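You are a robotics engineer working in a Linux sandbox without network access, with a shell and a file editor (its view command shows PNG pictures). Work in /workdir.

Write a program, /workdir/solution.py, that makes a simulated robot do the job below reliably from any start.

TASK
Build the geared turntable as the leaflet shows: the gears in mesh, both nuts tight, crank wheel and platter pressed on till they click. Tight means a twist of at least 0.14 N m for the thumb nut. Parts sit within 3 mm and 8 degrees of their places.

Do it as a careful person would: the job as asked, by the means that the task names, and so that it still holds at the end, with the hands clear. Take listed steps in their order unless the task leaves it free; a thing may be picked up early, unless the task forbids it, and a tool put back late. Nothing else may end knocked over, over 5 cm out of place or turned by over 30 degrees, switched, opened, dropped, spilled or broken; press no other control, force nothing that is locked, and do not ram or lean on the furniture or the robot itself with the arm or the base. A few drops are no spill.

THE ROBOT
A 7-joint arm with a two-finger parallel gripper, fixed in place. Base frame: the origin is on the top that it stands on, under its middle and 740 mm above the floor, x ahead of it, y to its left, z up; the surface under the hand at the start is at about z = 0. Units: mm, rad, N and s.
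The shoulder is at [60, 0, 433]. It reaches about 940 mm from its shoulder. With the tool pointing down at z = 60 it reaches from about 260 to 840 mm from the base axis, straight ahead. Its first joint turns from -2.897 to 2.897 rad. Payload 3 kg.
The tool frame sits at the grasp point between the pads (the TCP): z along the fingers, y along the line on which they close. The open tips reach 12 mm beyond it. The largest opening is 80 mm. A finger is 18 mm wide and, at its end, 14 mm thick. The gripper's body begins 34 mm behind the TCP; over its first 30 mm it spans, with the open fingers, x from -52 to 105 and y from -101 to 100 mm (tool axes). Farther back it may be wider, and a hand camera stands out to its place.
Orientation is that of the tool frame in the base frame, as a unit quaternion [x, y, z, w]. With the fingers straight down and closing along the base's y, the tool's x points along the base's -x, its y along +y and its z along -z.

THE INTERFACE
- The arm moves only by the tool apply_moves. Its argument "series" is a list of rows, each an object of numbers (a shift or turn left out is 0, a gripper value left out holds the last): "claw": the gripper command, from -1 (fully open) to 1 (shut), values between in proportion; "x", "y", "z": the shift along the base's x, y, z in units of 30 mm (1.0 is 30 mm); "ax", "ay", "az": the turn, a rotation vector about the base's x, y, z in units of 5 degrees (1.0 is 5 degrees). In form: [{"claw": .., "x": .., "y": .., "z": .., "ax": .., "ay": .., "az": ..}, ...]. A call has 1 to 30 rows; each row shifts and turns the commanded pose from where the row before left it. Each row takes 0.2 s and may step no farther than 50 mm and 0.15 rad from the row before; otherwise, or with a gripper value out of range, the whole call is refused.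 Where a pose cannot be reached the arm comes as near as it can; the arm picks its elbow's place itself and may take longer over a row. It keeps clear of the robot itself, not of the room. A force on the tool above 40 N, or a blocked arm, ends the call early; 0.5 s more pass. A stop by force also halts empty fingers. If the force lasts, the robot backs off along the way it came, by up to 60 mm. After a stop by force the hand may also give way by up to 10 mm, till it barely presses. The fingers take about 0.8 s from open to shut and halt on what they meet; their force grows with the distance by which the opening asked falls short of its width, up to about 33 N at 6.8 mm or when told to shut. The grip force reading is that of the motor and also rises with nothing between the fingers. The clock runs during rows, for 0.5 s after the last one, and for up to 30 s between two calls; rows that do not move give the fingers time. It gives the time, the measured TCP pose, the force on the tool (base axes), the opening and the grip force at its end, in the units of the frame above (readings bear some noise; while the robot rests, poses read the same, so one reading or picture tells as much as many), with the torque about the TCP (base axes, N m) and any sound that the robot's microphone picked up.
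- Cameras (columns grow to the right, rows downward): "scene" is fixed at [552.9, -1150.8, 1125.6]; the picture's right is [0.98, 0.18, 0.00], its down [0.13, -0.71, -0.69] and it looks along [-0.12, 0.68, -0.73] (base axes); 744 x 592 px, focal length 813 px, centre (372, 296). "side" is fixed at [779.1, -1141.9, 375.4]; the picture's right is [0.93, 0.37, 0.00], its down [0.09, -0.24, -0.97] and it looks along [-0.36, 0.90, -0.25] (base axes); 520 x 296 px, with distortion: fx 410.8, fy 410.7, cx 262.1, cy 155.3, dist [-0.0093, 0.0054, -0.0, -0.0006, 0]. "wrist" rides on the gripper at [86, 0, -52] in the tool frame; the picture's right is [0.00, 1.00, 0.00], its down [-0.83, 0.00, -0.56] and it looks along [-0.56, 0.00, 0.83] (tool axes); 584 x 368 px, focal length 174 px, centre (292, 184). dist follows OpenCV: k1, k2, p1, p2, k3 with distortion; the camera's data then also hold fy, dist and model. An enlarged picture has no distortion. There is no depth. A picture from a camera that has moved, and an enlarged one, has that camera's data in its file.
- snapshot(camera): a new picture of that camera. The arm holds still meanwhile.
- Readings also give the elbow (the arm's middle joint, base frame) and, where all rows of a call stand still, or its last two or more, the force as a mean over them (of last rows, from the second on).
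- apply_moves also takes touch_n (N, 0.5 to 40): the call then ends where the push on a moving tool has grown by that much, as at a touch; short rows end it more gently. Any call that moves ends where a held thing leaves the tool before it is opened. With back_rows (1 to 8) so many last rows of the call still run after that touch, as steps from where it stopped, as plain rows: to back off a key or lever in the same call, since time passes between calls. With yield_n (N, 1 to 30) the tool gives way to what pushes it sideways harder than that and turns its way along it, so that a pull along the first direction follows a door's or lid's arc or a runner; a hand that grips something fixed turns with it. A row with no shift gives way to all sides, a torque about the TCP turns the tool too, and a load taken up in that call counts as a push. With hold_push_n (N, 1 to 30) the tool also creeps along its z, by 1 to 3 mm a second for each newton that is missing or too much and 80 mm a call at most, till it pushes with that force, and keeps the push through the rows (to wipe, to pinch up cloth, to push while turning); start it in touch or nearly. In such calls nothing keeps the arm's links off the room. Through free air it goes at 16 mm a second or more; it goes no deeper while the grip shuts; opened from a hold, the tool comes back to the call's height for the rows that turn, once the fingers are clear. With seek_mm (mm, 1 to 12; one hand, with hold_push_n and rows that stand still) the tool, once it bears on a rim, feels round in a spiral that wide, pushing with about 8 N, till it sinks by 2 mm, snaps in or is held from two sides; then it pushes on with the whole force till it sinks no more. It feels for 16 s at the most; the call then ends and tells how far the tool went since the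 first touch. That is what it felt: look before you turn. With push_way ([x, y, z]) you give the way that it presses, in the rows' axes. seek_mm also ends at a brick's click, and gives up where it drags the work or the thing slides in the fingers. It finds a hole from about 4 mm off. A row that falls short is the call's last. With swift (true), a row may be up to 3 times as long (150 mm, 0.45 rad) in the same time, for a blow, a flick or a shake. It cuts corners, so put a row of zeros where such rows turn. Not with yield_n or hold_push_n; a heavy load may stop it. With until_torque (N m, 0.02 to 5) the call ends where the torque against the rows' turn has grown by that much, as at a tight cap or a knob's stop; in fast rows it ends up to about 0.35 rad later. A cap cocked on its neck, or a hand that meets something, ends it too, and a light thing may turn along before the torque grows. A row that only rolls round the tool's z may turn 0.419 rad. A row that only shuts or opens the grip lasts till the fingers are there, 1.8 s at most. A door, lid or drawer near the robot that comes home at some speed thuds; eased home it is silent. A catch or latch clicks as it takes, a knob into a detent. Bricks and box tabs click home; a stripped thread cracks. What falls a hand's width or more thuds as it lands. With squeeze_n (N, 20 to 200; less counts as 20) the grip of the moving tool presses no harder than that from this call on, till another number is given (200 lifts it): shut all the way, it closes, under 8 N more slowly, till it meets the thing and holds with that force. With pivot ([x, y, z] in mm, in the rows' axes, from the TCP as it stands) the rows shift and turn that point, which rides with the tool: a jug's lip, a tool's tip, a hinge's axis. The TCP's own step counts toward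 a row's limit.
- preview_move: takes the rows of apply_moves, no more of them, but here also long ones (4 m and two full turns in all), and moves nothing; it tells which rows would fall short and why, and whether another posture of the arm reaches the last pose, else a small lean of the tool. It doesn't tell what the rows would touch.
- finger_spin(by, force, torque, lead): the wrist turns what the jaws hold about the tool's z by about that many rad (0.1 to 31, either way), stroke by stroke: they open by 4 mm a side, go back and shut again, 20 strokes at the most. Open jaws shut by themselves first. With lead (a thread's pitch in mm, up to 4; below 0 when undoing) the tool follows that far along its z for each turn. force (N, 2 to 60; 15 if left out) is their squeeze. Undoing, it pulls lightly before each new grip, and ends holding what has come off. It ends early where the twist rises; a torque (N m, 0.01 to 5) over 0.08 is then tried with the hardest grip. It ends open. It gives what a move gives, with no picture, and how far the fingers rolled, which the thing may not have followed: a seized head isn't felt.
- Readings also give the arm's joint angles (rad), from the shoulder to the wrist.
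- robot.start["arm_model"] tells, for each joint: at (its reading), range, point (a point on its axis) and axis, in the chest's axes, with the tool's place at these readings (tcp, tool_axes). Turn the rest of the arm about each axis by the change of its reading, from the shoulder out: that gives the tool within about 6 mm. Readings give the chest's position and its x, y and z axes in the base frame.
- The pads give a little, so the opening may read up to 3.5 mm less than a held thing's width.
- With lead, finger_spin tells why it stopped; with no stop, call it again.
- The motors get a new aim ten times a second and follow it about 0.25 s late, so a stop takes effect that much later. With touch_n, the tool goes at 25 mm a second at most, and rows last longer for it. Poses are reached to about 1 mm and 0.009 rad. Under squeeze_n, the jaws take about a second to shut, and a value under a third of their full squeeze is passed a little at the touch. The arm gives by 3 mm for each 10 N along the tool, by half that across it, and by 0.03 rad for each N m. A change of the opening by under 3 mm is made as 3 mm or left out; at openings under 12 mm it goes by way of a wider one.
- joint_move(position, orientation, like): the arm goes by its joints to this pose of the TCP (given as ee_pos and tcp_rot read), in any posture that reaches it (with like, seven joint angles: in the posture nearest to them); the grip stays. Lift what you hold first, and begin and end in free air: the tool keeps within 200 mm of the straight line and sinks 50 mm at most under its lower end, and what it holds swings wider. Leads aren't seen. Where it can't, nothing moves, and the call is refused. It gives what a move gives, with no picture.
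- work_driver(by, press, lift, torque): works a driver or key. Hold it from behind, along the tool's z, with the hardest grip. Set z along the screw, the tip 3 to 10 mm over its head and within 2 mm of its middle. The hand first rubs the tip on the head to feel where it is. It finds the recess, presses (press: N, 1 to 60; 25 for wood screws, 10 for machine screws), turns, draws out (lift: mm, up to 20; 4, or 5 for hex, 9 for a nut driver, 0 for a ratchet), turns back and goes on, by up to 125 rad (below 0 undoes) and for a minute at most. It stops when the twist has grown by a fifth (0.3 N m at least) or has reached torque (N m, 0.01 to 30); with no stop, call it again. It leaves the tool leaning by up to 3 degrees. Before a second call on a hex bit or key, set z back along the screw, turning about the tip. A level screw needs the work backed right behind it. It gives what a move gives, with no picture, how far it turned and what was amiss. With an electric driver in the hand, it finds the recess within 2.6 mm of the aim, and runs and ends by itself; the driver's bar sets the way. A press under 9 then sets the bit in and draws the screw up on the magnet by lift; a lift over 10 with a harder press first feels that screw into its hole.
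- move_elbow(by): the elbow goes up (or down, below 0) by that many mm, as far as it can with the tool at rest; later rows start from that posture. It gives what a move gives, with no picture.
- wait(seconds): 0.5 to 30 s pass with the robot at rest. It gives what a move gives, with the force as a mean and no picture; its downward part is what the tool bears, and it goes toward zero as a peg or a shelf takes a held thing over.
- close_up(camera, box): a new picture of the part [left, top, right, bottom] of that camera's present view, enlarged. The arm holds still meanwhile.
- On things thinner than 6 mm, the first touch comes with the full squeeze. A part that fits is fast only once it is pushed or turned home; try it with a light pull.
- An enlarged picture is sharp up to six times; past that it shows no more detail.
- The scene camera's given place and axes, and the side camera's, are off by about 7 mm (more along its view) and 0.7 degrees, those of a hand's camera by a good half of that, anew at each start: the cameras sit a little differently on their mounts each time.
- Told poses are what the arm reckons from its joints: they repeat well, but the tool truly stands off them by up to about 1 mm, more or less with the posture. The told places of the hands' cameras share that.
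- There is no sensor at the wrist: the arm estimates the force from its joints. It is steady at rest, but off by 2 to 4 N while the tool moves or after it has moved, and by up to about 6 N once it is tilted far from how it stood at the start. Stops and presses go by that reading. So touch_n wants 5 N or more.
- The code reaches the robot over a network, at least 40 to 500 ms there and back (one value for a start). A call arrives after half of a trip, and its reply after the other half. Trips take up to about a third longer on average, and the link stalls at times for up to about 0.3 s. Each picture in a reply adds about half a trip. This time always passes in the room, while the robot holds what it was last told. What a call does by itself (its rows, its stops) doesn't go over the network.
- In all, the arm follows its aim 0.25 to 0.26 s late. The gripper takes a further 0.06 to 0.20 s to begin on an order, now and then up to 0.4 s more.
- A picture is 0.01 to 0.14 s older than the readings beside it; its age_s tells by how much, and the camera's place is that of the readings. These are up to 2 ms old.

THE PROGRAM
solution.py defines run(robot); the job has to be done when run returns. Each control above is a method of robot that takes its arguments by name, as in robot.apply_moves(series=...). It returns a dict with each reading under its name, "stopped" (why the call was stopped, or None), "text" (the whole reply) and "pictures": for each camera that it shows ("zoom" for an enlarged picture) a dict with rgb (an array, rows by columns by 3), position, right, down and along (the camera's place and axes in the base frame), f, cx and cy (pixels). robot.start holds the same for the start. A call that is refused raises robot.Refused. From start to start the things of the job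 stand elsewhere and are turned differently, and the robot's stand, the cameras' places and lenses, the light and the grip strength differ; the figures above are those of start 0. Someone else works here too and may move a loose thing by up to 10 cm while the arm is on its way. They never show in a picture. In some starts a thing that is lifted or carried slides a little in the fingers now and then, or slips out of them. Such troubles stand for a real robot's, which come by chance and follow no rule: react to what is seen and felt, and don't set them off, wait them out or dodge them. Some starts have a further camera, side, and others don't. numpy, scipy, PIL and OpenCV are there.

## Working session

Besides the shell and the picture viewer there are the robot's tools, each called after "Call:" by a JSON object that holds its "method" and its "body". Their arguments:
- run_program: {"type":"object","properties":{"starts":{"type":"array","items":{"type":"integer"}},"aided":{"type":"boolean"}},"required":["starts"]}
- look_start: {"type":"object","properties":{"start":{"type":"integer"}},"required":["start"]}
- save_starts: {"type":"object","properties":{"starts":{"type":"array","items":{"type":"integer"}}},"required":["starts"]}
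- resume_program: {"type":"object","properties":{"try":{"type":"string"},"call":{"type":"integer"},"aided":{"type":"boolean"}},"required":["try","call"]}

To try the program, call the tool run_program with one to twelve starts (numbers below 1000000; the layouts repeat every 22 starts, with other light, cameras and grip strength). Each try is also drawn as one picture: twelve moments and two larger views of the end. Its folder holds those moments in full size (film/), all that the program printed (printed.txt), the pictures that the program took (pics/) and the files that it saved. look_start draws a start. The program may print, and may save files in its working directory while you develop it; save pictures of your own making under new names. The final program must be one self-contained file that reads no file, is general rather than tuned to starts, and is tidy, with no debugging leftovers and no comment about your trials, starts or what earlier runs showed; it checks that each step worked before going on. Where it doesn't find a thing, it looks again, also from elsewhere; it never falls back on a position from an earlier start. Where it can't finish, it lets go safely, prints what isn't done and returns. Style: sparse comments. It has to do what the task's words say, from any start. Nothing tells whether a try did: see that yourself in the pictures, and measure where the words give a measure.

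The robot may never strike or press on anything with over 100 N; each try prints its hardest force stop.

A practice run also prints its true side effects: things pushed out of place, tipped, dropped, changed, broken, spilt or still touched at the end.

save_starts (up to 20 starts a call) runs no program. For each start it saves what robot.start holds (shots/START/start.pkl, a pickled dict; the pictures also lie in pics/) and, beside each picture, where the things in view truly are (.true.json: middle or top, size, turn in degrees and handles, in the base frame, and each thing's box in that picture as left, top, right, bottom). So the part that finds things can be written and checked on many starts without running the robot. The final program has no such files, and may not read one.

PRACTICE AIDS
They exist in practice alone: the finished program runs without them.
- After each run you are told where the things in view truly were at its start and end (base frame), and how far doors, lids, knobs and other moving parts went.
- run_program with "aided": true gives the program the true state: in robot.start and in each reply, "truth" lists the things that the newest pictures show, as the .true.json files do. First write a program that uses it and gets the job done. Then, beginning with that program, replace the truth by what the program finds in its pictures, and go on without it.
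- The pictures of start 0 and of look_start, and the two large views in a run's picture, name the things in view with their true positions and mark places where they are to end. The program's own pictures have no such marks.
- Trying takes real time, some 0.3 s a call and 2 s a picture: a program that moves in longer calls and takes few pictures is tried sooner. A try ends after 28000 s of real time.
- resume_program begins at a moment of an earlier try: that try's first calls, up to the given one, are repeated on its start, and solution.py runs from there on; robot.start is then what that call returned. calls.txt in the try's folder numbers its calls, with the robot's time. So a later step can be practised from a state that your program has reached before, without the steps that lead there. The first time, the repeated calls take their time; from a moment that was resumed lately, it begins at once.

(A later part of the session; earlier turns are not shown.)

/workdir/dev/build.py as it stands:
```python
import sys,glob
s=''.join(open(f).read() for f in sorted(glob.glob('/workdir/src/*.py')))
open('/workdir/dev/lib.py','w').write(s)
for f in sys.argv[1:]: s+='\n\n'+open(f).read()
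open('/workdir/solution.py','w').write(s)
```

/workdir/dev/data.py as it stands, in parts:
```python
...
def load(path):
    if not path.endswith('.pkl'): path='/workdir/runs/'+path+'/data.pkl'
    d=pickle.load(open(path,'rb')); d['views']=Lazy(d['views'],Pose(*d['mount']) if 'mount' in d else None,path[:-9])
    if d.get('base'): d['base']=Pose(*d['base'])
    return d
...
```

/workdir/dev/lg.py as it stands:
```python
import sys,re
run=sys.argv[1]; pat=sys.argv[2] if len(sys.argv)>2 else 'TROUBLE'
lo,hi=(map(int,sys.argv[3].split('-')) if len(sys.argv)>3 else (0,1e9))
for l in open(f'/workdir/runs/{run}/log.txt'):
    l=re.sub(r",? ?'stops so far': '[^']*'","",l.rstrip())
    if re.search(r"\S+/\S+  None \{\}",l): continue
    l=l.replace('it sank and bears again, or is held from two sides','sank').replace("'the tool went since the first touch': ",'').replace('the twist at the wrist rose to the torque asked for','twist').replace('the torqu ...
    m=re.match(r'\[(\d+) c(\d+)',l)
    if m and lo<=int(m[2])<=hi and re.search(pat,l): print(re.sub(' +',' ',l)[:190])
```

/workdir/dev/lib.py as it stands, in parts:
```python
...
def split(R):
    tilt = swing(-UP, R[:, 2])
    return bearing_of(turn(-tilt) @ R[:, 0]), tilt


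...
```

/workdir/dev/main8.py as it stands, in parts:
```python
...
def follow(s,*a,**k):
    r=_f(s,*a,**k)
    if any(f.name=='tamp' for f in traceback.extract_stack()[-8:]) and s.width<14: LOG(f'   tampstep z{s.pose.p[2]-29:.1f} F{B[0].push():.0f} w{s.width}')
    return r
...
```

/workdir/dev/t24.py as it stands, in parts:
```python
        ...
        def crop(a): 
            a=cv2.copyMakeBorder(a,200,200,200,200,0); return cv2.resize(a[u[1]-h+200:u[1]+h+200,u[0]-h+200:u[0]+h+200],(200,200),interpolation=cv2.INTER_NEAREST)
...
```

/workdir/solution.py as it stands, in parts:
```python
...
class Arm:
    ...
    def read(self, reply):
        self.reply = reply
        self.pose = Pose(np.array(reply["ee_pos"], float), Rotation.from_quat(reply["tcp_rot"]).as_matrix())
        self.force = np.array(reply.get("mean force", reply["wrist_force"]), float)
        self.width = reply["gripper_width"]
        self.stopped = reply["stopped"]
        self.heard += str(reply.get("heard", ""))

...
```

Call:
{"method": "run_program", "body": {"starts": [72,102,111], "aided": true}}

```text
start 72: the program ran to its end; ended at 309 s after 247 calls; force stops 0; side effects: none; picture: runs/052_start72/film.png
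truly, at the start (base frame, mm): thrust bearing middle [617.0, 3.0, 4.0], turned 117.0 degrees; bridge pillar middle [558.0, 6.0, 18.0], turned -156.0 degrees; thrust bearing middle [643.0, 138.0, 4.0], turned -21.0 degrees; bridge pillar middle [813.0, 349.0, 18.0], turned -176.0 degrees; short spacer middle [646.0, 69.0, 8.0], turned 88.0 degrees; long spacer middle [516.0, 165.0, 13.0], turned 168.0 degrees; drive gear middle [254.0, 102.0, 24.0], turned 152.0 degrees; double gear middle [326.0, 96.0, 9.0], turned -9.0 degrees; double gear middle [329.0, 201.0, 9.0], turned 72.0 degrees; platter gear middle [352.0, 284.0, 15.0], turned -70.0 degrees; gear bridge middle [518.0, 347.0, 15.0], turned -14.0 degrees; thumb nut middle [677.0, 338.0, 6.0], turned -4.0 degrees; thumb nut middle [802.0, 120.0, 6.0], turned 144.0 degrees; crank wheel middle [227.0, 355.0, 20.0], turned 47.0 degrees; platter middle [750.0, 312.0, 10.0], turned -26.0 degrees
truly, at the end (base frame, mm): thrust bearing middle [496.0, 226.0, 13.0], turned 158.0 degrees; bridge pillar middle [558.0, 6.0, 18.0], turned -156.0 degrees; thrust bearing middle [532.0, 227.0, 13.0], turned 1.0 degrees; bridge pillar middle [813.0, 349.0, 18.0], turned -176.0 degrees; short spacer middle [646.0, 69.0, 8.0], turned 88.0 degrees; long spacer middle [516.0, 165.0, 13.0], turned 168.0 degrees; drive gear middle [254.0, 102.0, 24.0], turned 152.0 degrees; double gear middle [326.0, 96.0, 9.0], turned -9.0 degrees; double gear middle [329.0, 201.0, 9.0], turned 72.0 degrees; platter gear middle [352.0, 284.0, 15.0], turned -70.0 degrees; gear bridge middle [518.0, 347.0, 15.0], turned -14.0 degrees; thumb nut middle [677.0, 338.0, 6.0], turned -4.0 degrees; thumb nut middle [802.0, 120.0, 6.0], turned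 144.0 degrees; crank wheel middle [227.0, 355.0, 20.0], turned 47.0 degrees; platter middle [750.0, 312.0, 10.0], turned -26.0 degrees; turntable base middle [550.0, 227.0, 32.0], turned 1.0 degrees
2 built; troubles 0 t 308.1

start 102: the program ran to its end; ended at 374 s after 237 calls; force stops 0; side effects: none; picture: runs/052_start102/film.png
truly, at the start (base frame, mm): thrust bearing middle [689.0, -225.0, 4.0], turned -122.0 degrees; bridge pillar middle [544.0, -317.0, 18.0], turned 156.0 degrees; thrust bearing middle [619.0, -320.0, 4.0], turned 32.0 degrees; bridge pillar middle [722.0, -165.0, 18.0], turned 167.0 degrees; short spacer middle [433.0, -279.0, 8.0], turned -177.0 degrees; long spacer middle [569.0, -501.0, 13.0], turned 71.0 degrees; drive gear middle [390.0, -331.0, 24.0], turned 95.0 degrees; double gear middle [191.0, -186.0, 9.0], turned 125.0 degrees; double gear middle [435.0, -23.0, 9.0], turned -4.0 degrees; platter gear middle [296.0, -61.0, 15.0], turned -68.0 degrees; gear bridge middle [610.0, -90.0, 15.0], turned -20.0 degrees; thumb nut middle [390.0, -200.0, 6.0], turned -148.0 degrees; thumb nut middle [697.0, -270.0, 6.0], turned 49.0 degrees; crank wheel middle [274.0, -244.0, 20.0], turned 53.0 degrees; platter middle [745.0, -400.0, 10.0], turned -151.0 degrees; turntable base middle [516.0, -191.0, 32.0], turned -45.0 degrees
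truly, at the end (base frame, mm): thrust bearing middle [504.0, -178.0, 13.0], turned -112.0 degrees; bridge pillar middle [544.0, -317.0, 18.0], turned 156.0 degrees; thrust bearing middle [478.0, -152.0, 13.0], turned 35.0 degrees; bridge pillar middle [722.0, -165.0, 18.0], turned 167.0 degrees; short spacer middle [433.0, -279.0, 8.0], turned -177.0 degrees; long spacer middle [569.0, -501.0, 13.0], turned 71.0 degrees; drive gear middle [390.0, -331.0, 24.0], turned 95.0 degrees; double gear middle [191.0, -186.0, 9.0], turned 125.0 degrees; double gear middle [435.0, -23.0, 9.0], turned -4.0 degrees; platter gear middle [296.0, -61.0, 15.0], turned -68.0 degrees; gear bridge middle [610.0, -90.0, 15.0], turned -20.0 degrees; thumb nut middle [390.0, -200.0, 6.0], turned -148.0 degrees; thumb nut middle [697.0, -270.0, 6.0], turned 49.0 degrees; crank wheel middle [274.0, -244.0, 20.0], turned 53.0 degrees; platter middle [745.0, -400.0, 10.0], turned -151.0 degrees; turntable base middle [516.0, -191.0, 32.0], turned -45.0 degrees
2 built; troubles 0 t 372.5

start 111: the program ran to its end; ended at 396 s after 241 calls; force stops 1, the hardest at 40 N; side effects: none; picture: runs/052_start111/film.png
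truly, at the start (base frame, mm): thrust bearing middle [560.0, -518.0, 4.0], turned -53.0 degrees; bridge pillar middle [654.0, -109.0, 18.0], turned -90.0 degrees; thrust bearing middle [822.0, -196.0, 4.0], turned -132.0 degrees; bridge pillar middle [784.0, -286.0, 18.0], turned -55.0 degrees; short spacer middle [444.0, -277.0, 8.0], turned -171.0 degrees; long spacer middle [547.0, 6.0, 13.0], turned 116.0 degrees; drive gear middle [335.0, -166.0, 24.0], turned -89.0 degrees; double gear middle [505.0, 45.0, 9.0], turned 34.0 degrees; double gear middle [490.0, -336.0, 9.0], turned -15.0 degrees; platter gear middle [242.0, 109.0, 15.0], turned -62.0 degrees; gear bridge middle [567.0, -114.0, 15.0], turned -49.0 degrees; thumb nut middle [728.0, -266.0, 6.0], turned 8.0 degrees; thumb nut middle [733.0, -149.0, 6.0], turned -179.0 degrees; crank wheel middle [314.0, -313.0, 20.0], turned -136.0 degrees; platter middle [755.0, -451.0, 10.0], turned -33.0 degrees; turntable base middle [516.0, -191.0, 32.0], turned -45.0 degrees
truly, at the end (base frame, mm): thrust bearing middle [478.0, -151.0, 13.0], turned -25.0 degrees; bridge pillar middle [654.0, -109.0, 18.0], turned -90.0 degrees; thrust bearing middle [504.0, -177.0, 13.0], turned 157.0 degrees; bridge pillar middle [784.0, -286.0, 18.0], turned -55.0 degrees; short spacer middle [444.0, -277.0, 8.0], turned -171.0 degrees; long spacer middle [547.0, 6.0, 13.0], turned 116.0 degrees; drive gear middle [335.0, -166.0, 24.0], turned -89.0 degrees; double gear middle [505.0, 45.0, 9.0], turned 34.0 degrees; double gear middle [490.0, -336.0, 9.0], turned -15.0 degrees; platter gear middle [242.0, 109.0, 15.0], turned -62.0 degrees; gear bridge middle [567.0, -114.0, 15.0], turned -49.0 degrees; thumb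 nut middle [728.0, -266.0, 6.0], turned 8.0 degrees; thumb nut middle [733.0, -149.0, 6.0], turned -179.0 degrees; crank wheel middle [314.0, -313.0, 20.0], turned -136.0 degrees; platter middle [755.0, -451.0, 10.0], turned -33.0 degrees; turntable base middle [516.0, -190.0, 32.0], turned -45.0 degrees
2 built; troubles 0 t 394.7
```

```bash
cd /workdir && for s in 72 102 111; do echo == $s; python3 dev/lg.py 052_start$s 'TROUBLE|limit|step z|press|INSPECT|CHECK' | cut -d']' -f2 | tr '\n' ';' | sed 's/ tampstep //g; s/ w1[0-9.]*//g'; echo; done
```

```text
== 72
 press 12.0: 0.2 F18/32; INSPECT thrust bearing [0.18 0.27 7.88;z11.5 F0;z9.0 F0;z8.1 F6;z8.1 F11;z8.0 F16;z6.0 F19;z3.5 F19;z0.6 F19;z0.0 F23;z0.0 F28;z0.0 F31; press 7.0: 3.0 F31/28;z0.3 F0; INSPECT thrust bearing [ 0.01 0.28 -0.03; press 12.0: 0.4 F20/32; INSPECT thrust bearing [0.23 0.18 2.45;z6.8 F1;z3.8 F1;z2.7 F4;z2.6 F11;z2.6 F16;z1.2 F20;z-0.1 F22;z-0.1 F30; press 7.0: 2.9 F30/28;z0.1 F1; INSPECT thrust bearing [0.09 0.22 0.07;
== 102
 press 12.0: -0.4 F16/32; INSPECT thrust bearing [0.28 0.08 3.34;z6.6 F-1;z4.3 F-0;z2.5 F3;z2.4 F9;z2.1 F17;z0.3 F18;z-1.0 F20;z-1.0 F25;z-1.1 F31; press 7.0: 2.1 F31/28;z-0.8 F1; INSPECT thrust bearing [0.11 0.12 0.1 ; press 12.0: -0.1 F18/32; INSPECT thrust bearing [0.06 0.06 3.53;z7.4 F1;z4.3 F1;z2.8 F3;z2.7 F10;z2.1 F16;z1.1 F18;z-1.3 F18;z-1.4 F24;z-1.4 F26;z-1.4 F32; press 7.0: 1.8 F32/28;z-0.9 F1; INSPECT thrust bearing [ 0.19 0.23 -0.05;
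== 111
 press 12.0: 0.4 F20/32; INSPECT thrust bearing [0.03 0.17 2.68;z7.1 F0;z4.0 F0;z2.7 F4;z2.6 F12;z2.3 F17;z0.7 F19; follow/press row 7: the force on the tool passed its limit at 40 N (the readings are from after the stop) p[ 477.3 -152.1 29. ;z0.0 F-0; press 7.0: 3.2 F-0/28;z-0.1 F-0; INSPECT thrust bearing [ 0.13 0.25 -0.14; press 12.0: 0.5 F25/32; INSPECT thrust bearing [0.17 0.02 3.07;z6.2 F-1;z4.2 F-1;z2.8 F5;z2.4 F10;z2.4 F16;z1.4 F22;z0.0 F21;z-0.4 F28; press 7.0: 2.8 F28/28;z-0.2 F-1; INSPECT thrust bearing [ 0.17 0.27 -0.03;
```

```bash
cd /workdir && rm -rf /tmp/src_v44 && cp -r src /tmp/src_v44 && python3 dev/build.py && cp solution.py /tmp/clean_v44.py && python3 - <<'EOF'
import ast,re,collections
s=open('/workdir/solution.py').read(); t=ast.parse(s)
print(len(s.splitlines()),'lines; longest',max(map(len,s.splitlines())))
words=collections.Counter(re.findall(r'[A-Za-z_]\w*',s))
defs=set()
for n in ast.walk(t):
    if isinstance(n,(ast.FunctionDef,ast.ClassDef)): defs.add(n.name)
for n in t.body:
    if isinstance(n,ast.Assign):
        for x in ast.walk(n.targets[0]):
            if isinstance(x,ast.Name): defs.add(x.id)
    if isinstance(n,(ast.Import,ast.ImportFrom)):
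        for a in n.names: defs.add(a.asname or a.name)
print('used once:',[d for d in defs if words[d]<2])
for f in ast.walk(t):
    if isinstance(f,ast.FunctionDef):
        st={x.id for x in ast.walk(f) if isinstance(x,ast.Name) and isinstance(x.ctx,ast.Store)}|{a.arg for a in f.args.args}
        ld={x.id for x in ast.walk(f) if isinstance(x,ast.Name) and isinstance(x.ctx,ast.Load)}
        u=st-ld-{'_','self'}
        if u: print('unused in',f.name,u)
print([l.strip() for l in s.splitlines() if re.search(r'print\(|open\(|truth|pickle|imwrite|sleep',l)])
print('\n'.join(l.strip() for l in s.splitlines() if '#' in l))
EOF
```

```text
2156 lines; longest 128
used once: ['__matmul__', 'run', '__call__', '__post_init__']
['print(f"While clearing the hand: {trouble}.")', 'print(f"Stopped because {trouble}.")', 'print(f"Not done: {\', \'.join(undone)}." if undone else "The turntable is built.")']
# A fit that is given a picture with nothing usable in it fails with one of the library errors.
# ---------------------------------------------------------------- pictures
# ---------------------------------------------------------------- edges
# ---------------------------------------------------------------- parts
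# ---------------------------------------------------------------- base and leaflet
# The pictures tell the table's height poorly, so it is drawn firmly towards that of the robot's stand.
# ---------------------------------------------------------------- keeping clear
# ---------------------------------------------------------------- fallen parts
# A wheel falls on its foot only where its weight has passed the point that it stands on.
# ---------------------------------------------------------------- finding and fetching
# Closing fingers may draw the rest along with the bridge.
# ---------------------------------------------------------------- building
# The pads relax before a reading is taken, so it shows only a share of the twist.
# It creeps up between the pads, so the tips would meet the plate first; the rest is left to tamping.
```

Call:
{"method": "run_program", "body": {"starts": [112,113,114,115,116,117,118,119,120,121,122,123]}}

```text
start 112: the program ran to its end; ended at 1558 s after 1269 calls; force stops 1, the hardest at 40 N; side effects: none; picture: runs/053_start112/film.png
truly, at the start (base frame, mm): thrust bearing middle [313.0, -81.0, 4.0], turned -108.0 degrees; bridge pillar middle [344.0, 0.0, 18.0], turned 110.0 degrees; thrust bearing middle [285.0, 50.0, 4.0], turned -83.0 degrees; bridge pillar middle [286.0, 146.0, 18.0], turned -153.0 degrees; short spacer middle [497.0, 315.0, 8.0], turned -12.0 degrees; long spacer middle [486.0, -74.0, 13.0], turned -139.0 degrees; drive gear middle [470.0, 358.0, 24.0], turned -82.0 degrees; double gear middle [662.0, 469.0, 9.0], turned -55.0 degrees; double gear middle [422.0, 291.0, 9.0], turned -47.0 degrees; platter gear middle [764.0, 286.0, 15.0], turned -3.0 degrees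; gear bridge middle [653.0, 154.0, 15.0], turned -127.0 degrees; thumb nut middle [392.0, 3.0, 6.0], turned -45.0 degrees; thumb nut middle [400.0, 191.0, 6.0], turned 145.0 degrees; crank wheel middle [570.0, 386.0, 20.0], turned -77.0 degrees; platter middle [431.0, 58.0, 10.0], turned 2.0 degrees; turntable base middle [552.0, 226.0, 32.0], turned -135.0 degrees
truly, at the end (base frame, mm): bridge pillar middle [617.0, 291.0, 27.0], turned 140.0 degrees; bridge pillar middle [486.0, 161.0, 27.0], turned -167.0 degrees; short spacer middle [538.0, 213.0, 18.0], turned -49.0 degrees; long spacer middle [512.0, 187.0, 22.0], turned -111.0 degrees; drive gear middle [591.0, 264.0, 40.0], turned -102.0 degrees; double gear middle [539.0, 213.0, 34.0], turned -85.0 degrees; double gear middle [564.0, 239.0, 25.0], turned -57.0 degrees; platter gear middle [512.0, 187.0, 49.0], turned -1.0 degrees; gear bridge middle [552.0, 226.0, 47.0], turned -136.0 degrees; thumb nut middle [485.0, 161.0, 56.0], turned -39.0 degrees; thumb nut middle [618.0, 291.0, 56.0], turned 139.0 degrees; crank wheel middle [591.0, 264.0, 74.0], turned -103.0 degrees; platter middle [512.0, 187.0, 63.0], turned -4.0 degrees; turntable base middle [552.0, 226.0, 32.0], turned -135.0 degrees; parts rest middle [653.0, 154.0, 6.0], turned -127.0 degrees; leaflet middle [856.0, 67.0, 133.0], turned -143.0 degrees
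The turntable is built.

start 113: the program ran to its end; ended at 1655 s after 1216 calls; force stops 0; side effects: none; picture: runs/053_start113/film.png
truly, at the start (base frame, mm): thrust bearing middle [467.0, -394.0, 4.0], turned 87.0 degrees; bridge pillar middle [718.0, -199.0, 18.0], turned -133.0 degrees; thrust bearing middle [515.0, -353.0, 4.0], turned -66.0 degrees; bridge pillar middle [426.0, -218.0, 18.0], turned 104.0 degrees; short spacer middle [782.0, -292.0, 8.0], turned -63.0 degrees; long spacer middle [735.0, -403.0, 13.0], turned 34.0 degrees; drive gear middle [259.0, -65.0, 24.0], turned -56.0 degrees; double gear middle [473.0, -23.0, 9.0], turned 55.0 degrees; double gear middle [253.0, 33.0, 9.0], turned 153.0 degrees; platter gear middle [368.0, -9.0, 15.0], turned 68.0 degrees; gear bridge middle [616.0, -118.0, 15.0], turned -39.0 degrees; thumb nut middle [398.0, -259.0, 6.0], turned 3.0 degrees; thumb nut middle [518.0, -414.0, 6.0], turned 27.0 degrees; crank wheel middle [340.0, -150.0, 20.0], turned -160.0 degrees; platter middle [808.0, -368.0, 10.0], turned -129.0 degrees; turntable base middle [516.0, -191.0, 32.0], turned -45.0 degrees
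truly, at the end (base frame, mm): thrust bearing middle [476.0, -152.0, 13.0], turned 112.0 degrees; bridge pillar middle [580.0, -256.0, 27.0], turned -178.0 degrees; thrust bearing middle [502.0, -178.0, 13.0], turned -55.0 degrees; bridge pillar middle [448.0, -125.0, 27.0], turned 161.0 degrees; short spacer middle [527.0, -204.0, 18.0], turned -65.0 degrees; long spacer middle [553.0, -229.0, 22.0], turned 39.0 degrees; drive gear middle [476.0, -151.0, 40.0], turned -67.0 degrees; double gear middle [501.0, -178.0, 25.0], turned 60.0 degrees; double gear middle [528.0, -203.0, 34.0], turned 97.0 degrees; platter gear middle [553.0, -229.0, 49.0], turned 44.0 degrees; gear bridge middle [515.0, -191.0, 47.0], turned -45.0 degrees; thumb nut middle [449.0, -125.0, 56.0], turned 5.0 degrees; thumb nut middle [580.0, -256.0, 56.0], turned 21.0 degrees; crank wheel middle [476.0, -151.0, 74.0], turned 179.0 degrees; platter middle [553.0, -229.0, 63.0], turned -138.0 degrees; turntable base middle [514.0, -191.0, 32.0], turned -45.0 degrees
The turntable is built.

start 114: the program ran to its end; ended at 1728 s after 1079 calls; force stops 0; side effects: none; picture: runs/053_start114/film.png
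truly, at the start (base frame, mm): thrust bearing middle [731.0, -339.0, 4.0], turned -1.0 degrees; bridge pillar middle [573.0, -148.0, 18.0], turned -139.0 degrees; thrust bearing middle [631.0, -371.0, 4.0], turned 168.0 degrees; bridge pillar middle [507.0, -411.0, 18.0], turned -15.0 degrees; short spacer middle [476.0, -281.0, 8.0], turned 75.0 degrees; long spacer middle [462.0, -472.0, 13.0], turned -113.0 degrees; drive gear middle [405.0, -118.0, 24.0], turned 97.0 degrees; double gear middle [302.0, -243.0, 9.0], turned 115.0 degrees; double gear middle [472.0, -76.0, 9.0], turned 134.0 degrees; platter gear middle [444.0, 21.0, 15.0], turned -74.0 degrees; gear bridge middle [599.0, -93.0, 15.0], turned -41.0 degrees; thumb nut middle [662.0, -412.0, 6.0], turned -105.0 degrees; thumb nut middle [699.0, -286.0, 6.0], turned -105.0 degrees; crank wheel middle [256.0, 20.0, 20.0], turned 20.0 degrees; platter middle [543.0, -561.0, 10.0], turned 128.0 degrees; leaflet middle [745.0, 14.0, 133.0], turned -52.0 degrees
truly, at the end (base frame, mm): bridge pillar middle [484.0, -162.0, 27.0], turned 159.0 degrees; bridge pillar middle [617.0, -293.0, 27.0], turned -1.0 degrees; long spacer middle [589.0, -265.0, 22.0], turned -93.0 degrees; drive gear middle [511.0, -188.0, 40.0], turned 88.0 degrees; double gear middle [564.0, -240.0, 34.0], turned 128.0 degrees; double gear middle [537.0, -215.0, 25.0], turned 119.0 degrees; platter gear middle [589.0, -265.0, 49.0], turned -106.0 degrees; gear bridge middle [550.0, -227.0, 47.0], turned -45.0 degrees; thumb nut middle [617.0, -293.0, 56.0], turned -116.0 degrees; thumb nut middle [484.0, -162.0, 56.0], turned -124.0 degrees; crank wheel middle [511.0, -188.0, 74.0], turned -32.0 degrees; platter middle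 [589.0, -266.0, 63.0], turned 130.0 degrees; turntable base middle [550.0, -227.0, 32.0], turned -45.0 degrees; parts rest middle [599.0, -93.0, 6.0], turned -41.0 degrees; leaflet middle [745.0, 14.0, 133.0], turned -52.0 degrees
The turntable is built.

start 115: the program ran to its end; ended at 2120 s after 1534 calls; force stops 0; side effects: none; picture: runs/053_start115/film.png
truly, at the start (base frame, mm): thrust bearing middle [478.0, 57.0, 4.0], turned -6.0 degrees; bridge pillar middle [688.0, 122.0, 18.0], turned -10.0 degrees; thrust bearing middle [557.0, -31.0, 4.0], turned 87.0 degrees; bridge pillar middle [501.0, 4.0, 18.0], turned 9.0 degrees; short spacer middle [407.0, 7.0, 8.0], turned 89.0 degrees; long spacer middle [558.0, 33.0, 13.0], turned 63.0 degrees; drive gear middle [363.0, 279.0, 24.0], turned 65.0 degrees; double gear middle [277.0, 216.0, 9.0], turned -178.0 degrees; double gear middle [164.0, 270.0, 9.0], turned -142.0 degrees; platter gear middle [365.0, -71.0, 15.0], turned -37.0 degrees; gear bridge middle [523.0, 245.0, 15.0], turned 12.0 degrees; thumb nut middle [677.0, 66.0, 6.0], turned 52.0 degrees; thumb nut middle [828.0, 312.0, 6.0], turned -57.0 degrees; crank wheel middle [298.0, 68.0, 20.0], turned 70.0 degrees; platter middle [702.0, 265.0, 10.0], turned 5.0 degrees; leaflet middle [544.0, 432.0, 133.0], turned -2.0 degrees
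truly, at the end (base frame, mm): thrust bearing middle [484.0, 129.0, 13.0], turned 67.0 degrees; bridge pillar middle [595.0, 128.0, 27.0], turned -11.0 degrees; thrust bearing middle [447.0, 130.0, 13.0], turned 112.0 degrees; bridge pillar middle [408.0, 130.0, 27.0], turned 19.0 degrees; short spacer middle [520.0, 129.0, 18.0], turned 112.0 degrees; long spacer middle [556.0, 128.0, 22.0], turned 66.0 degrees; drive gear middle [447.0, 130.0, 40.0], turned 49.0 degrees; double gear middle [483.0, 129.0, 25.0], turned 130.0 degrees; double gear middle [520.0, 129.0, 34.0], turned -141.0 degrees; platter gear middle [556.0, 129.0, 49.0], turned -11.0 degrees; gear bridge middle [502.0, 128.0, 47.0], turned -1.0 degrees; thumb nut middle [409.0, 130.0, 56.0], turned 54.0 degrees; thumb nut middle [595.0, 128.0, 56.0], turned 22.0 degrees; crank wheel middle [447.0, 130.0, 74.0], turned 43.0 degrees; platter middle [556.0, 129.0, 63.0], turned -74.0 degrees; turntable base middle [502.0, 129.0, 32.0], turned -1.0 degrees
The turntable is built.

start 116: the program ran to its end; ended at 1683 s after 1166 calls; force stops 0; side effects: none; picture: runs/053_start116/film.png
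truly, at the start (base frame, mm): thrust bearing middle [617.0, 3.0, 4.0], turned 117.0 degrees; bridge pillar middle [558.0, 6.0, 18.0], turned -156.0 degrees; thrust bearing middle [643.0, 139.0, 4.0], turned -21.0 degrees; bridge pillar middle [813.0, 349.0, 18.0], turned -176.0 degrees; short spacer middle [646.0, 69.0, 8.0], turned 88.0 degrees; long spacer middle [516.0, 165.0, 13.0], turned 168.0 degrees; drive gear middle [254.0, 103.0, 24.0], turned 152.0 degrees; double gear middle [326.0, 97.0, 9.0], turned -9.0 degrees; double gear middle [329.0, 201.0, 9.0], turned 72.0 degrees; platter gear middle [351.0, 284.0, 15.0], turned -70.0 degrees; gear bridge middle [518.0, 348.0, 15.0], turned -14.0 degrees; thumb nut middle [676.0, 338.0, 6.0], turned -4.0 degrees; thumb nut middle [802.0, 121.0, 6.0], turned 144.0 degrees; crank wheel middle [227.0, 355.0, 20.0], turned 47.0 degrees; platter middle [750.0, 312.0, 10.0], turned -26.0 degrees; leaflet middle [456.0, 556.0, 133.0], turned 8.0 degrees
truly, at the end (base frame, mm): thrust bearing middle [494.0, 230.0, 13.0], turned 155.0 degrees; bridge pillar middle [455.0, 230.0, 27.0], turned -126.0 degrees; thrust bearing middle [530.0, 230.0, 13.0], turned 0.0 degrees; bridge pillar middle [641.0, 228.0, 27.0], turned -177.0 degrees; short spacer middle [567.0, 229.0, 18.0], turned 104.0 degrees; long spacer middle [603.0, 229.0, 22.0], turned -111.0 degrees; drive gear middle [494.0, 230.0, 40.0], turned 114.0 degrees; double gear middle [567.0, 229.0, 34.0], turned 2.0 degrees; double gear middle [530.0, 229.0, 25.0], turned 52.0 degrees; platter gear middle [603.0, 229.0, 49.0], turned -98.0 degrees; gear bridge middle [548.0, 229.0, 47.0], turned -1.0 degrees; thumb nut middle [456.0, 230.0, 56.0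], turned -31.0 degrees; thumb nut middle [641.0, 228.0, 56.0], turned 140.0 degrees; crank wheel middle [494.0, 230.0, 74.0], turned -7.0 degrees; platter middle [603.0, 229.0, 63.0], turned -42.0 degrees; turntable base middle [549.0, 229.0, 32.0], turned -1.0 degrees
The turntable is built.

start 117: the program ran to its end; ended at 1957 s after 1266 calls; force stops 0; side effects: none; picture: runs/053_start117/film.png
truly, at the start (base frame, mm): thrust bearing middle [163.0, 358.0, 4.0], turned -133.0 degrees; bridge pillar middle [106.0, 500.0, 18.0], turned 66.0 degrees; thrust bearing middle [351.0, 229.0, 4.0], turned 79.0 degrees; bridge pillar middle [261.0, 475.0, 18.0], turned -6.0 degrees; short spacer middle [330.0, 648.0, 8.0], turned 11.0 degrees; long spacer middle [108.0, 359.0, 13.0], turned -79.0 degrees; drive gear middle [583.0, 453.0, 24.0], turned 109.0 degrees; double gear middle [542.0, 520.0, 9.0], turned 133.0 degrees; double gear middle [620.0, 567.0, 9.0], turned -79.0 degrees; platter gear middle [429.0, 625.0, 15.0], turned -25.0 degrees; gear bridge middle [455.0, 369.0, 15.0], turned -153.0 degrees; thumb nut middle [21.0, 262.0, 6.0], turned 114.0 degrees; thumb nut middle [216.0, 493.0, 6.0], turned -80.0 degrees; crank wheel middle [334.0, 727.0, 20.0], turned 131.0 degrees; platter middle [279.0, 124.0, 10.0], turned 90.0 degrees; leaflet middle [620.0, 277.0, 133.0], turned -138.0 degrees
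truly, at the end (base frame, mm): thrust bearing middle [380.0, 472.0, 13.0], turned -157.0 degrees; bridge pillar middle [408.0, 497.0, 27.0], turned 21.0 degrees; thrust bearing middle [353.0, 447.0, 13.0], turned 107.0 degrees; bridge pillar middle [271.0, 372.0, 27.0], turned -67.0 degrees; short spacer middle [326.0, 423.0, 18.0], turned 38.0 degrees; long spacer middle [300.0, 397.0, 22.0], turned 92.0 degrees; drive gear middle [380.0, 472.0, 40.0], turned 165.0 degrees; double gear middle [353.0, 447.0, 25.0], turned 151.0 degrees; double gear middle [327.0, 422.0, 34.0], turned -72.0 degrees; platter gear middle [299.0, 398.0, 49.0], turned -27.0 degrees; gear bridge middle [339.0, 434.0, 47.0], turned -138.0 degrees; thumb nut middle [271.0, 372.0, 56.0], turned -132.0 degrees; thumb nut middle [408.0, 498.0, 56.0], turned -117.0 degrees; crank wheel middle [380.0, 472.0, 74.0], turned 105.0 degrees; platter middle [299.0, 398.0, 63.0], turned 87.0 degrees; turntable base middle [340.0, 435.0, 32.0], turned -137.0 degrees
The turntable is built.

start 118: the program ran to its end; ended at 1482 s after 1232 calls; force stops 0; side effects: none; picture: runs/053_start118/film.png
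truly, at the start (base frame, mm): thrust bearing middle [364.0, -41.0, 4.0], turned 14.0 degrees; bridge pillar middle [404.0, 140.0, 18.0], turned -57.0 degrees; thrust bearing middle [325.0, 75.0, 4.0], turned -53.0 degrees; bridge pillar middle [389.0, 319.0, 18.0], turned 27.0 degrees; short spacer middle [574.0, 110.0, 8.0], turned 98.0 degrees; long spacer middle [587.0, 163.0, 13.0], turned -108.0 degrees; drive gear middle [662.0, 567.0, 24.0], turned -130.0 degrees; double gear middle [495.0, 483.0, 9.0], turned -59.0 degrees; double gear middle [703.0, 407.0, 9.0], turned 37.0 degrees; platter gear middle [358.0, 417.0, 15.0], turned -17.0 degrees; gear bridge middle [538.0, 227.0, 15.0], turned -137.0 degrees; thumb nut middle [301.0, 116.0, 6.0], turned -7.0 degrees; thumb nut middle [317.0, 231.0, 6.0], turned -89.0 degrees; crank wheel middle [837.0, 340.0, 20.0], turned -148.0 degrees; platter middle [447.0, 66.0, 10.0], turned 96.0 degrees; leaflet middle [674.0, 25.0, 133.0], turned -137.0 degrees
truly, at the end (base frame, mm): bridge pillar middle [414.0, 232.0, 27.0], turned -50.0 degrees; bridge pillar middle [548.0, 361.0, 27.0], turned -33.0 degrees; long spacer middle [442.0, 258.0, 22.0], turned -58.0 degrees; drive gear middle [520.0, 334.0, 40.0], turned -129.0 degrees; double gear middle [494.0, 309.0, 25.0], turned -88.0 degrees; double gear middle [468.0, 283.0, 34.0], turned 34.0 degrees; platter gear middle [442.0, 258.0, 49.0], turned -46.0 degrees; gear bridge middle [481.0, 296.0, 47.0], turned -136.0 degrees; thumb nut middle [414.0, 232.0, 56.0], turned -14.0 degrees; thumb nut middle [548.0, 361.0, 56.0], turned -112.0 degrees; crank wheel middle [520.0, 334.0, 74.0], turned -132.0 degrees; platter middle [442.0, 258.0, 63.0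], turned 133.0 degrees; turntable base middle [481.0, 296.0, 32.0], turned -136.0 degrees; parts rest middle [538.0, 228.0, 6.0], turned -137.0 degrees; leaflet middle [674.0, 25.0, 133.0], turned -137.0 degrees
The turntable is built.

start 119: the program ran to its end; ended at 2130 s after 1457 calls; force stops 0; side effects: none; picture: runs/053_start119/film.png
truly, at the start (base frame, mm): thrust bearing middle [284.0, 242.0, 4.0], turned 8.0 degrees; bridge pillar middle [198.0, 178.0, 18.0], turned -99.0 degrees; thrust bearing middle [402.0, 139.0, 4.0], turned -89.0 degrees; bridge pillar middle [639.0, 249.0, 18.0], turned -175.0 degrees; short spacer middle [260.0, 75.0, 8.0], turned -173.0 degrees; long spacer middle [251.0, 113.0, 13.0], turned 26.0 degrees; drive gear middle [673.0, 94.0, 24.0], turned 121.0 degrees; double gear middle [746.0, 166.0, 9.0], turned 10.0 degrees; double gear middle [611.0, 385.0, 9.0], turned 159.0 degrees; platter gear middle [804.0, 290.0, 15.0], turned 159.0 degrees; gear bridge middle [498.0, 56.0, 15.0], turned 179.0 degrees; thumb nut middle [333.0, 185.0, 6.0], turned 11.0 degrees; thumb nut middle [244.0, 389.0, 6.0], turned 54.0 degrees; crank wheel middle [856.0, 10.0, 20.0], turned 97.0 degrees; platter middle [403.0, 337.0, 10.0], turned -12.0 degrees; turntable base middle [550.0, 170.0, 32.0], turned 180.0 degrees
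truly, at the end (base frame, mm): thrust bearing middle [569.0, 170.0, 13.0], turned -23.0 degrees; bridge pillar middle [457.0, 170.0, 27.0], turned -124.0 degrees; thrust bearing middle [606.0, 170.0, 13.0], turned -89.0 degrees; bridge pillar middle [643.0, 170.0, 27.0], turned 157.0 degrees; short spacer middle [532.0, 170.0, 18.0], turned -144.0 degrees; long spacer middle [495.0, 170.0, 22.0], turned -24.0 degrees; drive gear middle [605.0, 170.0, 40.0], turned 125.0 degrees; double gear middle [532.0, 170.0, 34.0], turned 20.0 degrees; double gear middle [569.0, 170.0, 25.0], turned 137.0 degrees; platter gear middle [495.0, 170.0, 49.0], turned 133.0 degrees; gear bridge middle [551.0, 170.0, 47.0], turned 179.0 degrees; thumb nut middle [457.0, 170.0, 56.0], turned -9.0 degrees; thumb nut middle [643.0, 170.0, 56.0], turned -5.0 degrees; crank wheel middle [605.0, 170.0, 74.0], turned 64.0 degrees; platter middle [495.0, 170.0, 63.0], turned -50.0 degrees; turntable base middle [550.0, 170.0, 32.0], turned 180.0 degrees
The turntable is built.

start 120: the program ran to its end; ended at 1441 s after 1178 calls; force stops 0; side effects: none; picture: runs/053_start120/film.png
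truly, at the start (base frame, mm): thrust bearing middle [707.0, 201.0, 4.0], turned 135.0 degrees; bridge pillar middle [650.0, 252.0, 18.0], turned -9.0 degrees; thrust bearing middle [764.0, 406.0, 4.0], turned 66.0 degrees; bridge pillar middle [682.0, 378.0, 18.0], turned -28.0 degrees; short spacer middle [453.0, 43.0, 8.0], turned -97.0 degrees; long spacer middle [549.0, 314.0, 13.0], turned -168.0 degrees; drive gear middle [595.0, 104.0, 24.0], turned -37.0 degrees; double gear middle [264.0, 243.0, 9.0], turned -35.0 degrees; double gear middle [480.0, 119.0, 9.0], turned 1.0 degrees; platter gear middle [392.0, 105.0, 15.0], turned -82.0 degrees; gear bridge middle [494.0, 384.0, 15.0], turned -7.0 degrees; thumb nut middle [826.0, 202.0, 6.0], turned -85.0 degrees; thumb nut middle [773.0, 46.0, 6.0], turned 173.0 degrees; crank wheel middle [306.0, 352.0, 20.0], turned 128.0 degrees; platter middle [766.0, 287.0, 10.0], turned 103.0 degrees; turntable base middle [500.0, 230.0, 32.0], turned 0.0 degrees
truly, at the end (base frame, mm): thrust bearing middle [444.0, 229.0, 13.0], turned 158.0 degrees; bridge pillar middle [406.0, 229.0, 27.0], turned -31.0 degrees; thrust bearing middle [481.0, 229.0, 13.0], turned 158.0 degrees; bridge pillar middle [592.0, 229.0, 27.0], turned -25.0 degrees; short spacer middle [518.0, 229.0, 18.0], turned -70.0 degrees; long spacer middle [554.0, 229.0, 22.0], turned 142.0 degrees; drive gear middle [444.0, 229.0, 40.0], turned -6.0 degrees; double gear middle [517.0, 229.0, 34.0], turned -57.0 degrees; double gear middle [481.0, 228.0, 25.0], turned 23.0 degrees; platter gear middle [554.0, 229.0, 49.0], turned -82.0 degrees; gear bridge middle [499.0, 229.0, 47.0], turned 0.0 degrees; thumb nut middle [592.0, 229.0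, 56.0], turned -95.0 degrees; thumb nut middle [406.0, 228.0, 56.0], turned -175.0 degrees; crank wheel middle [444.0, 229.0, 74.0], turned 54.0 degrees; platter middle [554.0, 229.0, 63.0], turned 92.0 degrees; turntable base middle [499.0, 229.0, 32.0], turned 0.0 degrees
The turntable is built.

start 121: the program ran to its end; ended at 1992 s after 1210 calls; force stops 0; side effects: none; picture: runs/053_start121/film.png
truly, at the start (base frame, mm): thrust bearing middle [653.0, 410.0, 4.0], turned -18.0 degrees; bridge pillar middle [618.0, 308.0, 18.0], turned -13.0 degrees; thrust bearing middle [442.0, 158.0, 4.0], turned 22.0 degrees; bridge pillar middle [741.0, 301.0, 18.0], turned 71.0 degrees; short spacer middle [392.0, 155.0, 8.0], turned -103.0 degrees; long spacer middle [690.0, 162.0, 13.0], turned -15.0 degrees; drive gear middle [251.0, 169.0, 24.0], turned 111.0 degrees; double gear middle [356.0, 12.0, 9.0], turned 179.0 degrees; double gear middle [244.0, 76.0, 9.0], turned 158.0 degrees; platter gear middle [225.0, 447.0, 15.0], turned 34.0 degrees; gear bridge middle [422.0, 373.0, 15.0], turned -22.0 degrees; thumb nut middle [616.0, 209.0, 6.0], turned -86.0 degrees; thumb nut middle [618.0, 252.0, 6.0], turned -105.0 degrees; crank wheel middle [402.0, 88.0, 20.0], turned 151.0 degrees; platter middle [749.0, 231.0, 10.0], turned 108.0 degrees; turntable base middle [450.0, 230.0, 32.0], turned 0.0 degrees
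truly, at the end (base frame, mm): thrust bearing middle [432.0, 230.0, 13.0], turned -85.0 degrees; bridge pillar middle [357.0, 229.0, 27.0], turned -6.0 degrees; thrust bearing middle [395.0, 230.0, 13.0], turned 89.0 degrees; bridge pillar middle [543.0, 229.0, 27.0], turned 68.0 degrees; short spacer middle [468.0, 230.0, 18.0], turned -155.0 degrees; long spacer middle [505.0, 230.0, 22.0], turned -1.0 degrees; drive gear middle [395.0, 230.0, 40.0], turned 75.0 degrees; double gear middle [432.0, 229.0, 25.0], turned -168.0 degrees; double gear middle [468.0, 230.0, 34.0], turned 173.0 degrees; platter gear middle [505.0, 230.0, 49.0], turned -17.0 degrees; gear bridge middle [450.0, 230.0, 47.0], turned 0.0 degrees; thumb nut middle [543.0, 230.0, 56.0], turned -94.0 degrees; thumb nut middle [357.0, 230.0, 56.0], turned -106.0 degrees; crank wheel middle [395.0, 230.0, 74.0], turned 135.0 degrees; platter middle [505.0, 230.0, 63.0], turned 101.0 degrees; turntable base middle [450.0, 230.0, 32.0], turned 0.0 degrees
The turntable is built.

start 122: the program ran to its end; ended at 2019 s after 1364 calls; force stops 0; side effects: none; picture: runs/053_start122/film.png
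truly, at the start (base frame, mm): thrust bearing middle [254.0, 765.0, 4.0], turned 83.0 degrees; bridge pillar middle [51.0, 792.0, 18.0], turned -92.0 degrees; thrust bearing middle [271.0, 538.0, 4.0], turned 79.0 degrees; bridge pillar middle [81.0, 760.0, 18.0], turned -59.0 degrees; short spacer middle [105.0, 654.0, 8.0], turned -166.0 degrees; long spacer middle [204.0, 588.0, 13.0], turned -42.0 degrees; drive gear middle [289.0, 155.0, 24.0], turned -28.0 degrees; double gear middle [53.0, 267.0, 9.0], turned 155.0 degrees; double gear middle [408.0, 294.0, 9.0], turned 163.0 degrees; platter gear middle [289.0, 245.0, 15.0], turned -155.0 degrees; gear bridge middle [52.0, 501.0, 15.0], turned 86.0 degrees; thumb nut middle [116.0, 610.0, 6.0], turned 139.0 degrees; thumb nut middle [364.0, 456.0, 6.0], turned -154.0 degrees; crank wheel middle [270.0, 405.0, 20.0], turned 137.0 degrees; platter middle [35.0, 651.0, 10.0], turned 93.0 degrees; parts rest middle [52.0, 501.0, 6.0], turned 86.0 degrees
truly, at the end (base frame, mm): thrust bearing middle [169.0, 431.0, 13.0], turned 80.0 degrees; bridge pillar middle [171.0, 541.0, 27.0], turned -114.0 degrees; thrust bearing middle [169.0, 394.0, 13.0], turned 108.0 degrees; bridge pillar middle [168.0, 356.0, 27.0], turned -70.0 degrees; short spacer middle [170.0, 466.0, 18.0], turned -175.0 degrees; long spacer middle [171.0, 503.0, 22.0], turned -44.0 degrees; drive gear middle [169.0, 393.0, 40.0], turned -19.0 degrees; double gear middle [170.0, 467.0, 34.0], turned -16.0 degrees; double gear middle [170.0, 430.0, 25.0], turned -152.0 degrees; platter gear middle [171.0, 503.0, 49.0], turned -134.0 degrees; gear bridge middle [170.0, 449.0, 47.0], turned 89.0 degrees; thumb nut middle [171.0, 541.0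, 56.0], turned 118.0 degrees; thumb nut middle [168.0, 356.0, 56.0], turned -156.0 degrees; crank wheel middle [169.0, 393.0, 74.0], turned 156.0 degrees; platter middle [171.0, 503.0, 63.0], turned 41.0 degrees; turntable base middle [170.0, 448.0, 32.0], turned 89.0 degrees
The turntable is built.

start 123: the program ran to its end; ended at 1774 s after 1241 calls; force stops 0; side effects: none; picture: runs/053_start123/film.png
truly, at the start (base frame, mm): thrust bearing middle [613.0, 128.0, 4.0], turned -50.0 degrees; bridge pillar middle [723.0, 278.0, 18.0], turned -5.0 degrees; thrust bearing middle [702.0, 229.0, 4.0], turned 98.0 degrees; bridge pillar middle [686.0, 128.0, 18.0], turned 18.0 degrees; short spacer middle [618.0, 317.0, 8.0], turned -98.0 degrees; long spacer middle [683.0, -9.0, 13.0], turned 7.0 degrees; drive gear middle [519.0, 19.0, 24.0], turned 131.0 degrees; double gear middle [224.0, -12.0, 9.0], turned 128.0 degrees; double gear middle [240.0, 94.0, 9.0], turned -4.0 degrees; platter gear middle [194.0, 317.0, 15.0], turned 142.0 degrees; gear bridge middle [401.0, 308.0, 15.0], turned 1.0 degrees; thumb nut middle [776.0, 13.0, 6.0], turned -134.0 degrees; thumb nut middle [651.0, 81.0, 6.0], turned 112.0 degrees; crank wheel middle [252.0, 216.0, 20.0], turned -47.0 degrees; platter middle [772.0, 351.0, 10.0], turned 17.0 degrees; leaflet middle [346.0, 503.0, 133.0], turned 3.0 degrees
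truly, at the end (base frame, mm): thrust bearing middle [393.0, 179.0, 13.0], turned -34.0 degrees; bridge pillar middle [541.0, 178.0, 27.0], turned -5.0 degrees; thrust bearing middle [430.0, 179.0, 13.0], turned 91.0 degrees; bridge pillar middle [355.0, 179.0, 27.0], turned 41.0 degrees; short spacer middle [466.0, 179.0, 18.0], turned -109.0 degrees; long spacer middle [503.0, 179.0, 22.0], turned 27.0 degrees; drive gear middle [393.0, 179.0, 40.0], turned 149.0 degrees; double gear middle [466.0, 179.0, 34.0], turned 138.0 degrees; double gear middle [430.0, 179.0, 25.0], turned -9.0 degrees; platter gear middle [503.0, 179.0, 49.0], turned 91.0 degrees; gear bridge middle [448.0, 178.0, 47.0], turned 0.0 degrees; thumb nut middle [541.0, 179.0, 56.0], turned -125.0 degrees; thumb nut middle [355.0, 179.0, 56.0], turned 88.0 degrees; crank wheel middle [393.0, 179.0, 74.0], turned -89.0 degrees; platter middle [503.0, 179.0, 63.0], turned -23.0 degrees; turntable base middle [448.0, 179.0, 32.0], turned 0.0 degrees
The turntable is built.
```

```bash
cd /workdir && cmp solution.py /tmp/clean_v44.py && cmp solution.py runs/053_start112/solution.py && echo same && ls runs/053_start112 runs/053_start112/film && ls runs/053_start112/pics | wc -l && ls runs/053_start112/pics | head -6 && head -5 runs/053_start112/calls.txt && cut -d' ' -f4- runs/053_start112/calls.txt | sort | uniq -c && cat runs/053_start*/printed.txt | sort | uniq -c; python3 -c "
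from PIL import Image; print(Image.open('runs/053_start112/film.png').size)"
```

```text
same
runs/053_start112:
calls.txt
film
film.png
pics
printed.txt
solution.py

runs/053_start112/film:
00_0s.png
01_54s.png
02_101s.png
03_163s.png
04_254s.png
05_395s.png
06_543s.png
07_707s.png
08_874s.png
09_1078s.png
10_1328s.png
11_1558s.png
524
000_scene.json
000_scene.png
000_side.json
000_side.png
000_wrist.json
000_wrist.png
1 1.5 s apply_moves
2 1.7 s preview_move
3 4.6 s apply_moves
4 4.7 s close_up
5 5.0 s preview_move
    810 apply_moves
    259 close_up
      2 joint_move
    198 preview_move
     12 The turntable is built.
(1280, 1000)
```

View /workdir/runs/053_start115/film.png

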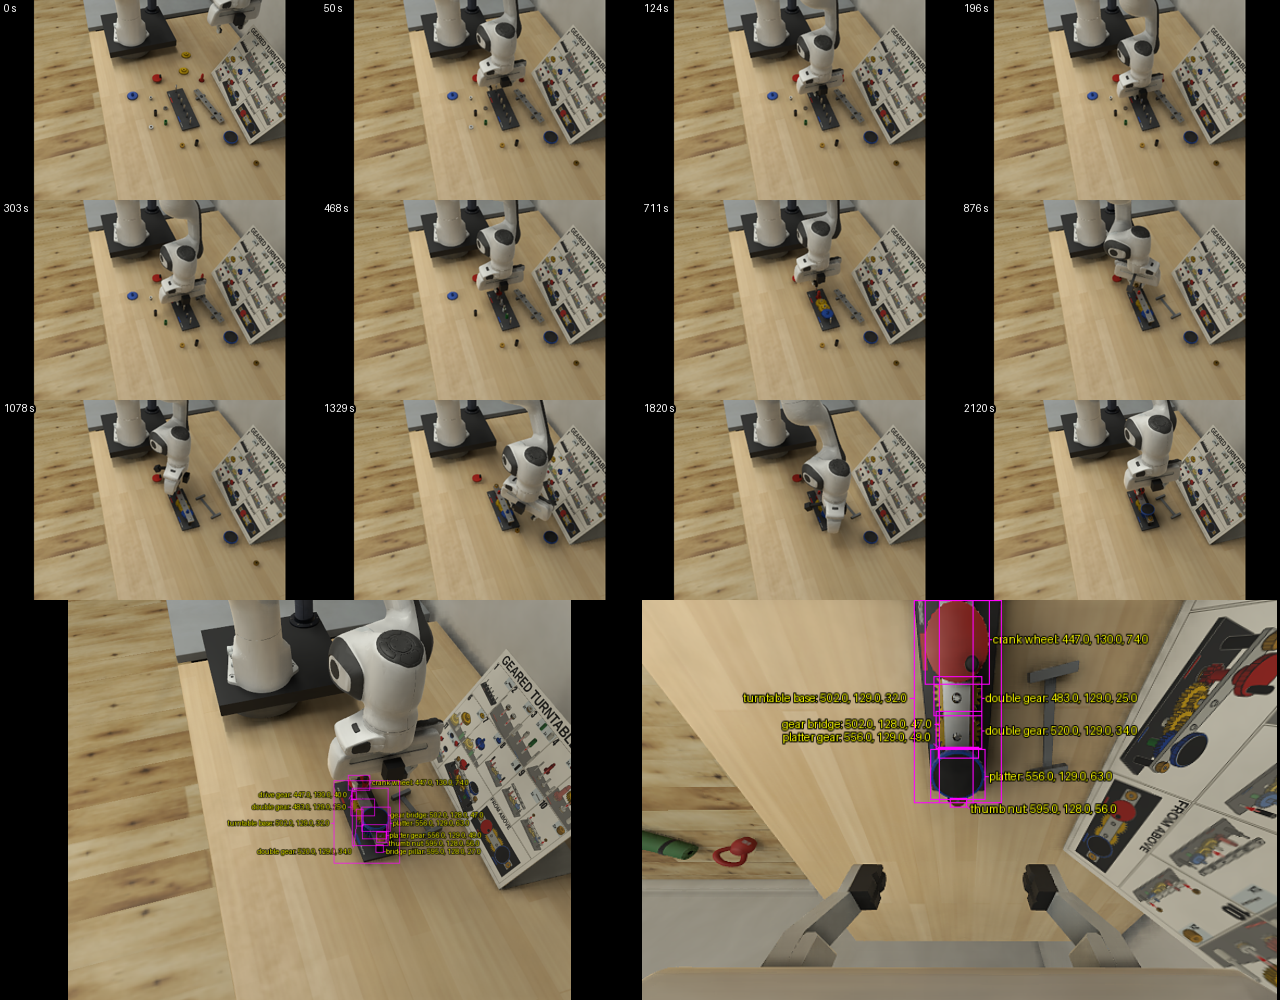

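```bash
cd /workdir && cat runs/053_start112/pics/$(ls runs/053_start112/pics | grep json | sed -n 10p) | tr -d '\n ' | cut -c1-400; echo; python3 - <<'EOF'
import glob,json,re,os
import numpy as np
from PIL import Image,ImageDraw
M=Image.new('RGB',(4*320,3*300))
for i,s in enumerate(range(112,124)):
    im=Image.open(f'runs/053_start{s}/film.png').crop((800,600,1120,900)); ImageDraw.Draw(im).text((4,285),str(s),fill='white'); M.paste(im,(i%4*320,i//4*300))
M.save('/tmp/ends053.png')
for s in range(112,124):
    fs=sorted(glob.glob(f'runs/053_start{s}/pics/*.json'),key=lambda f:int(os.path.basename(f).split('_')[0]))
    rows=[]
    for f in fs:
        n=int(os.path.basename(f).split('_')[0])
        if n==0: continue
        j=json.load(open(f)); rows.append((n,j['position'][2]))
    hi=[z>330 for n,z in rows]
    eps=[rows[k][0] for k in range(1,len(rows)) if hi[k] and not hi[k-1]]
    print(s,len(rows),'high-view episodes begin at picture',eps)
EOF
```

```text
{"position":[489.7,252.5,162.3],"right":[0.4227,0.9062,0.0022],"down":[0.7505,-0.3514,0.5596],"along":[0.508,-0.2349,-0.8288],"f":544.3,"cx":87.7,"cy":246.4,"age_s":0.035}

112 259 high-view episodes begin at picture [51, 122, 279, 340, 380]
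113 244 high-view episodes begin at picture [52]
114 212 high-view episodes begin at picture [54]
115 307 high-view episodes begin at picture [52, 471, 937, 958, 1003, 1028, 1070, 1113]
116 246 high-view episodes begin at picture [52, 930]
117 272 high-view episodes begin at picture [53, 295, 369, 642, 713]
118 249 high-view episodes begin at picture [51, 521, 560]
119 273 high-view episodes begin at picture [52, 586, 619, 656]
120 253 high-view episodes begin at picture [51, 124, 247, 641]
121 254 high-view episodes begin at picture [54, 420, 522, 760]
122 250 high-view episodes begin at picture [53, 564]
123 239 high-view episodes begin at picture [52, 706]
```

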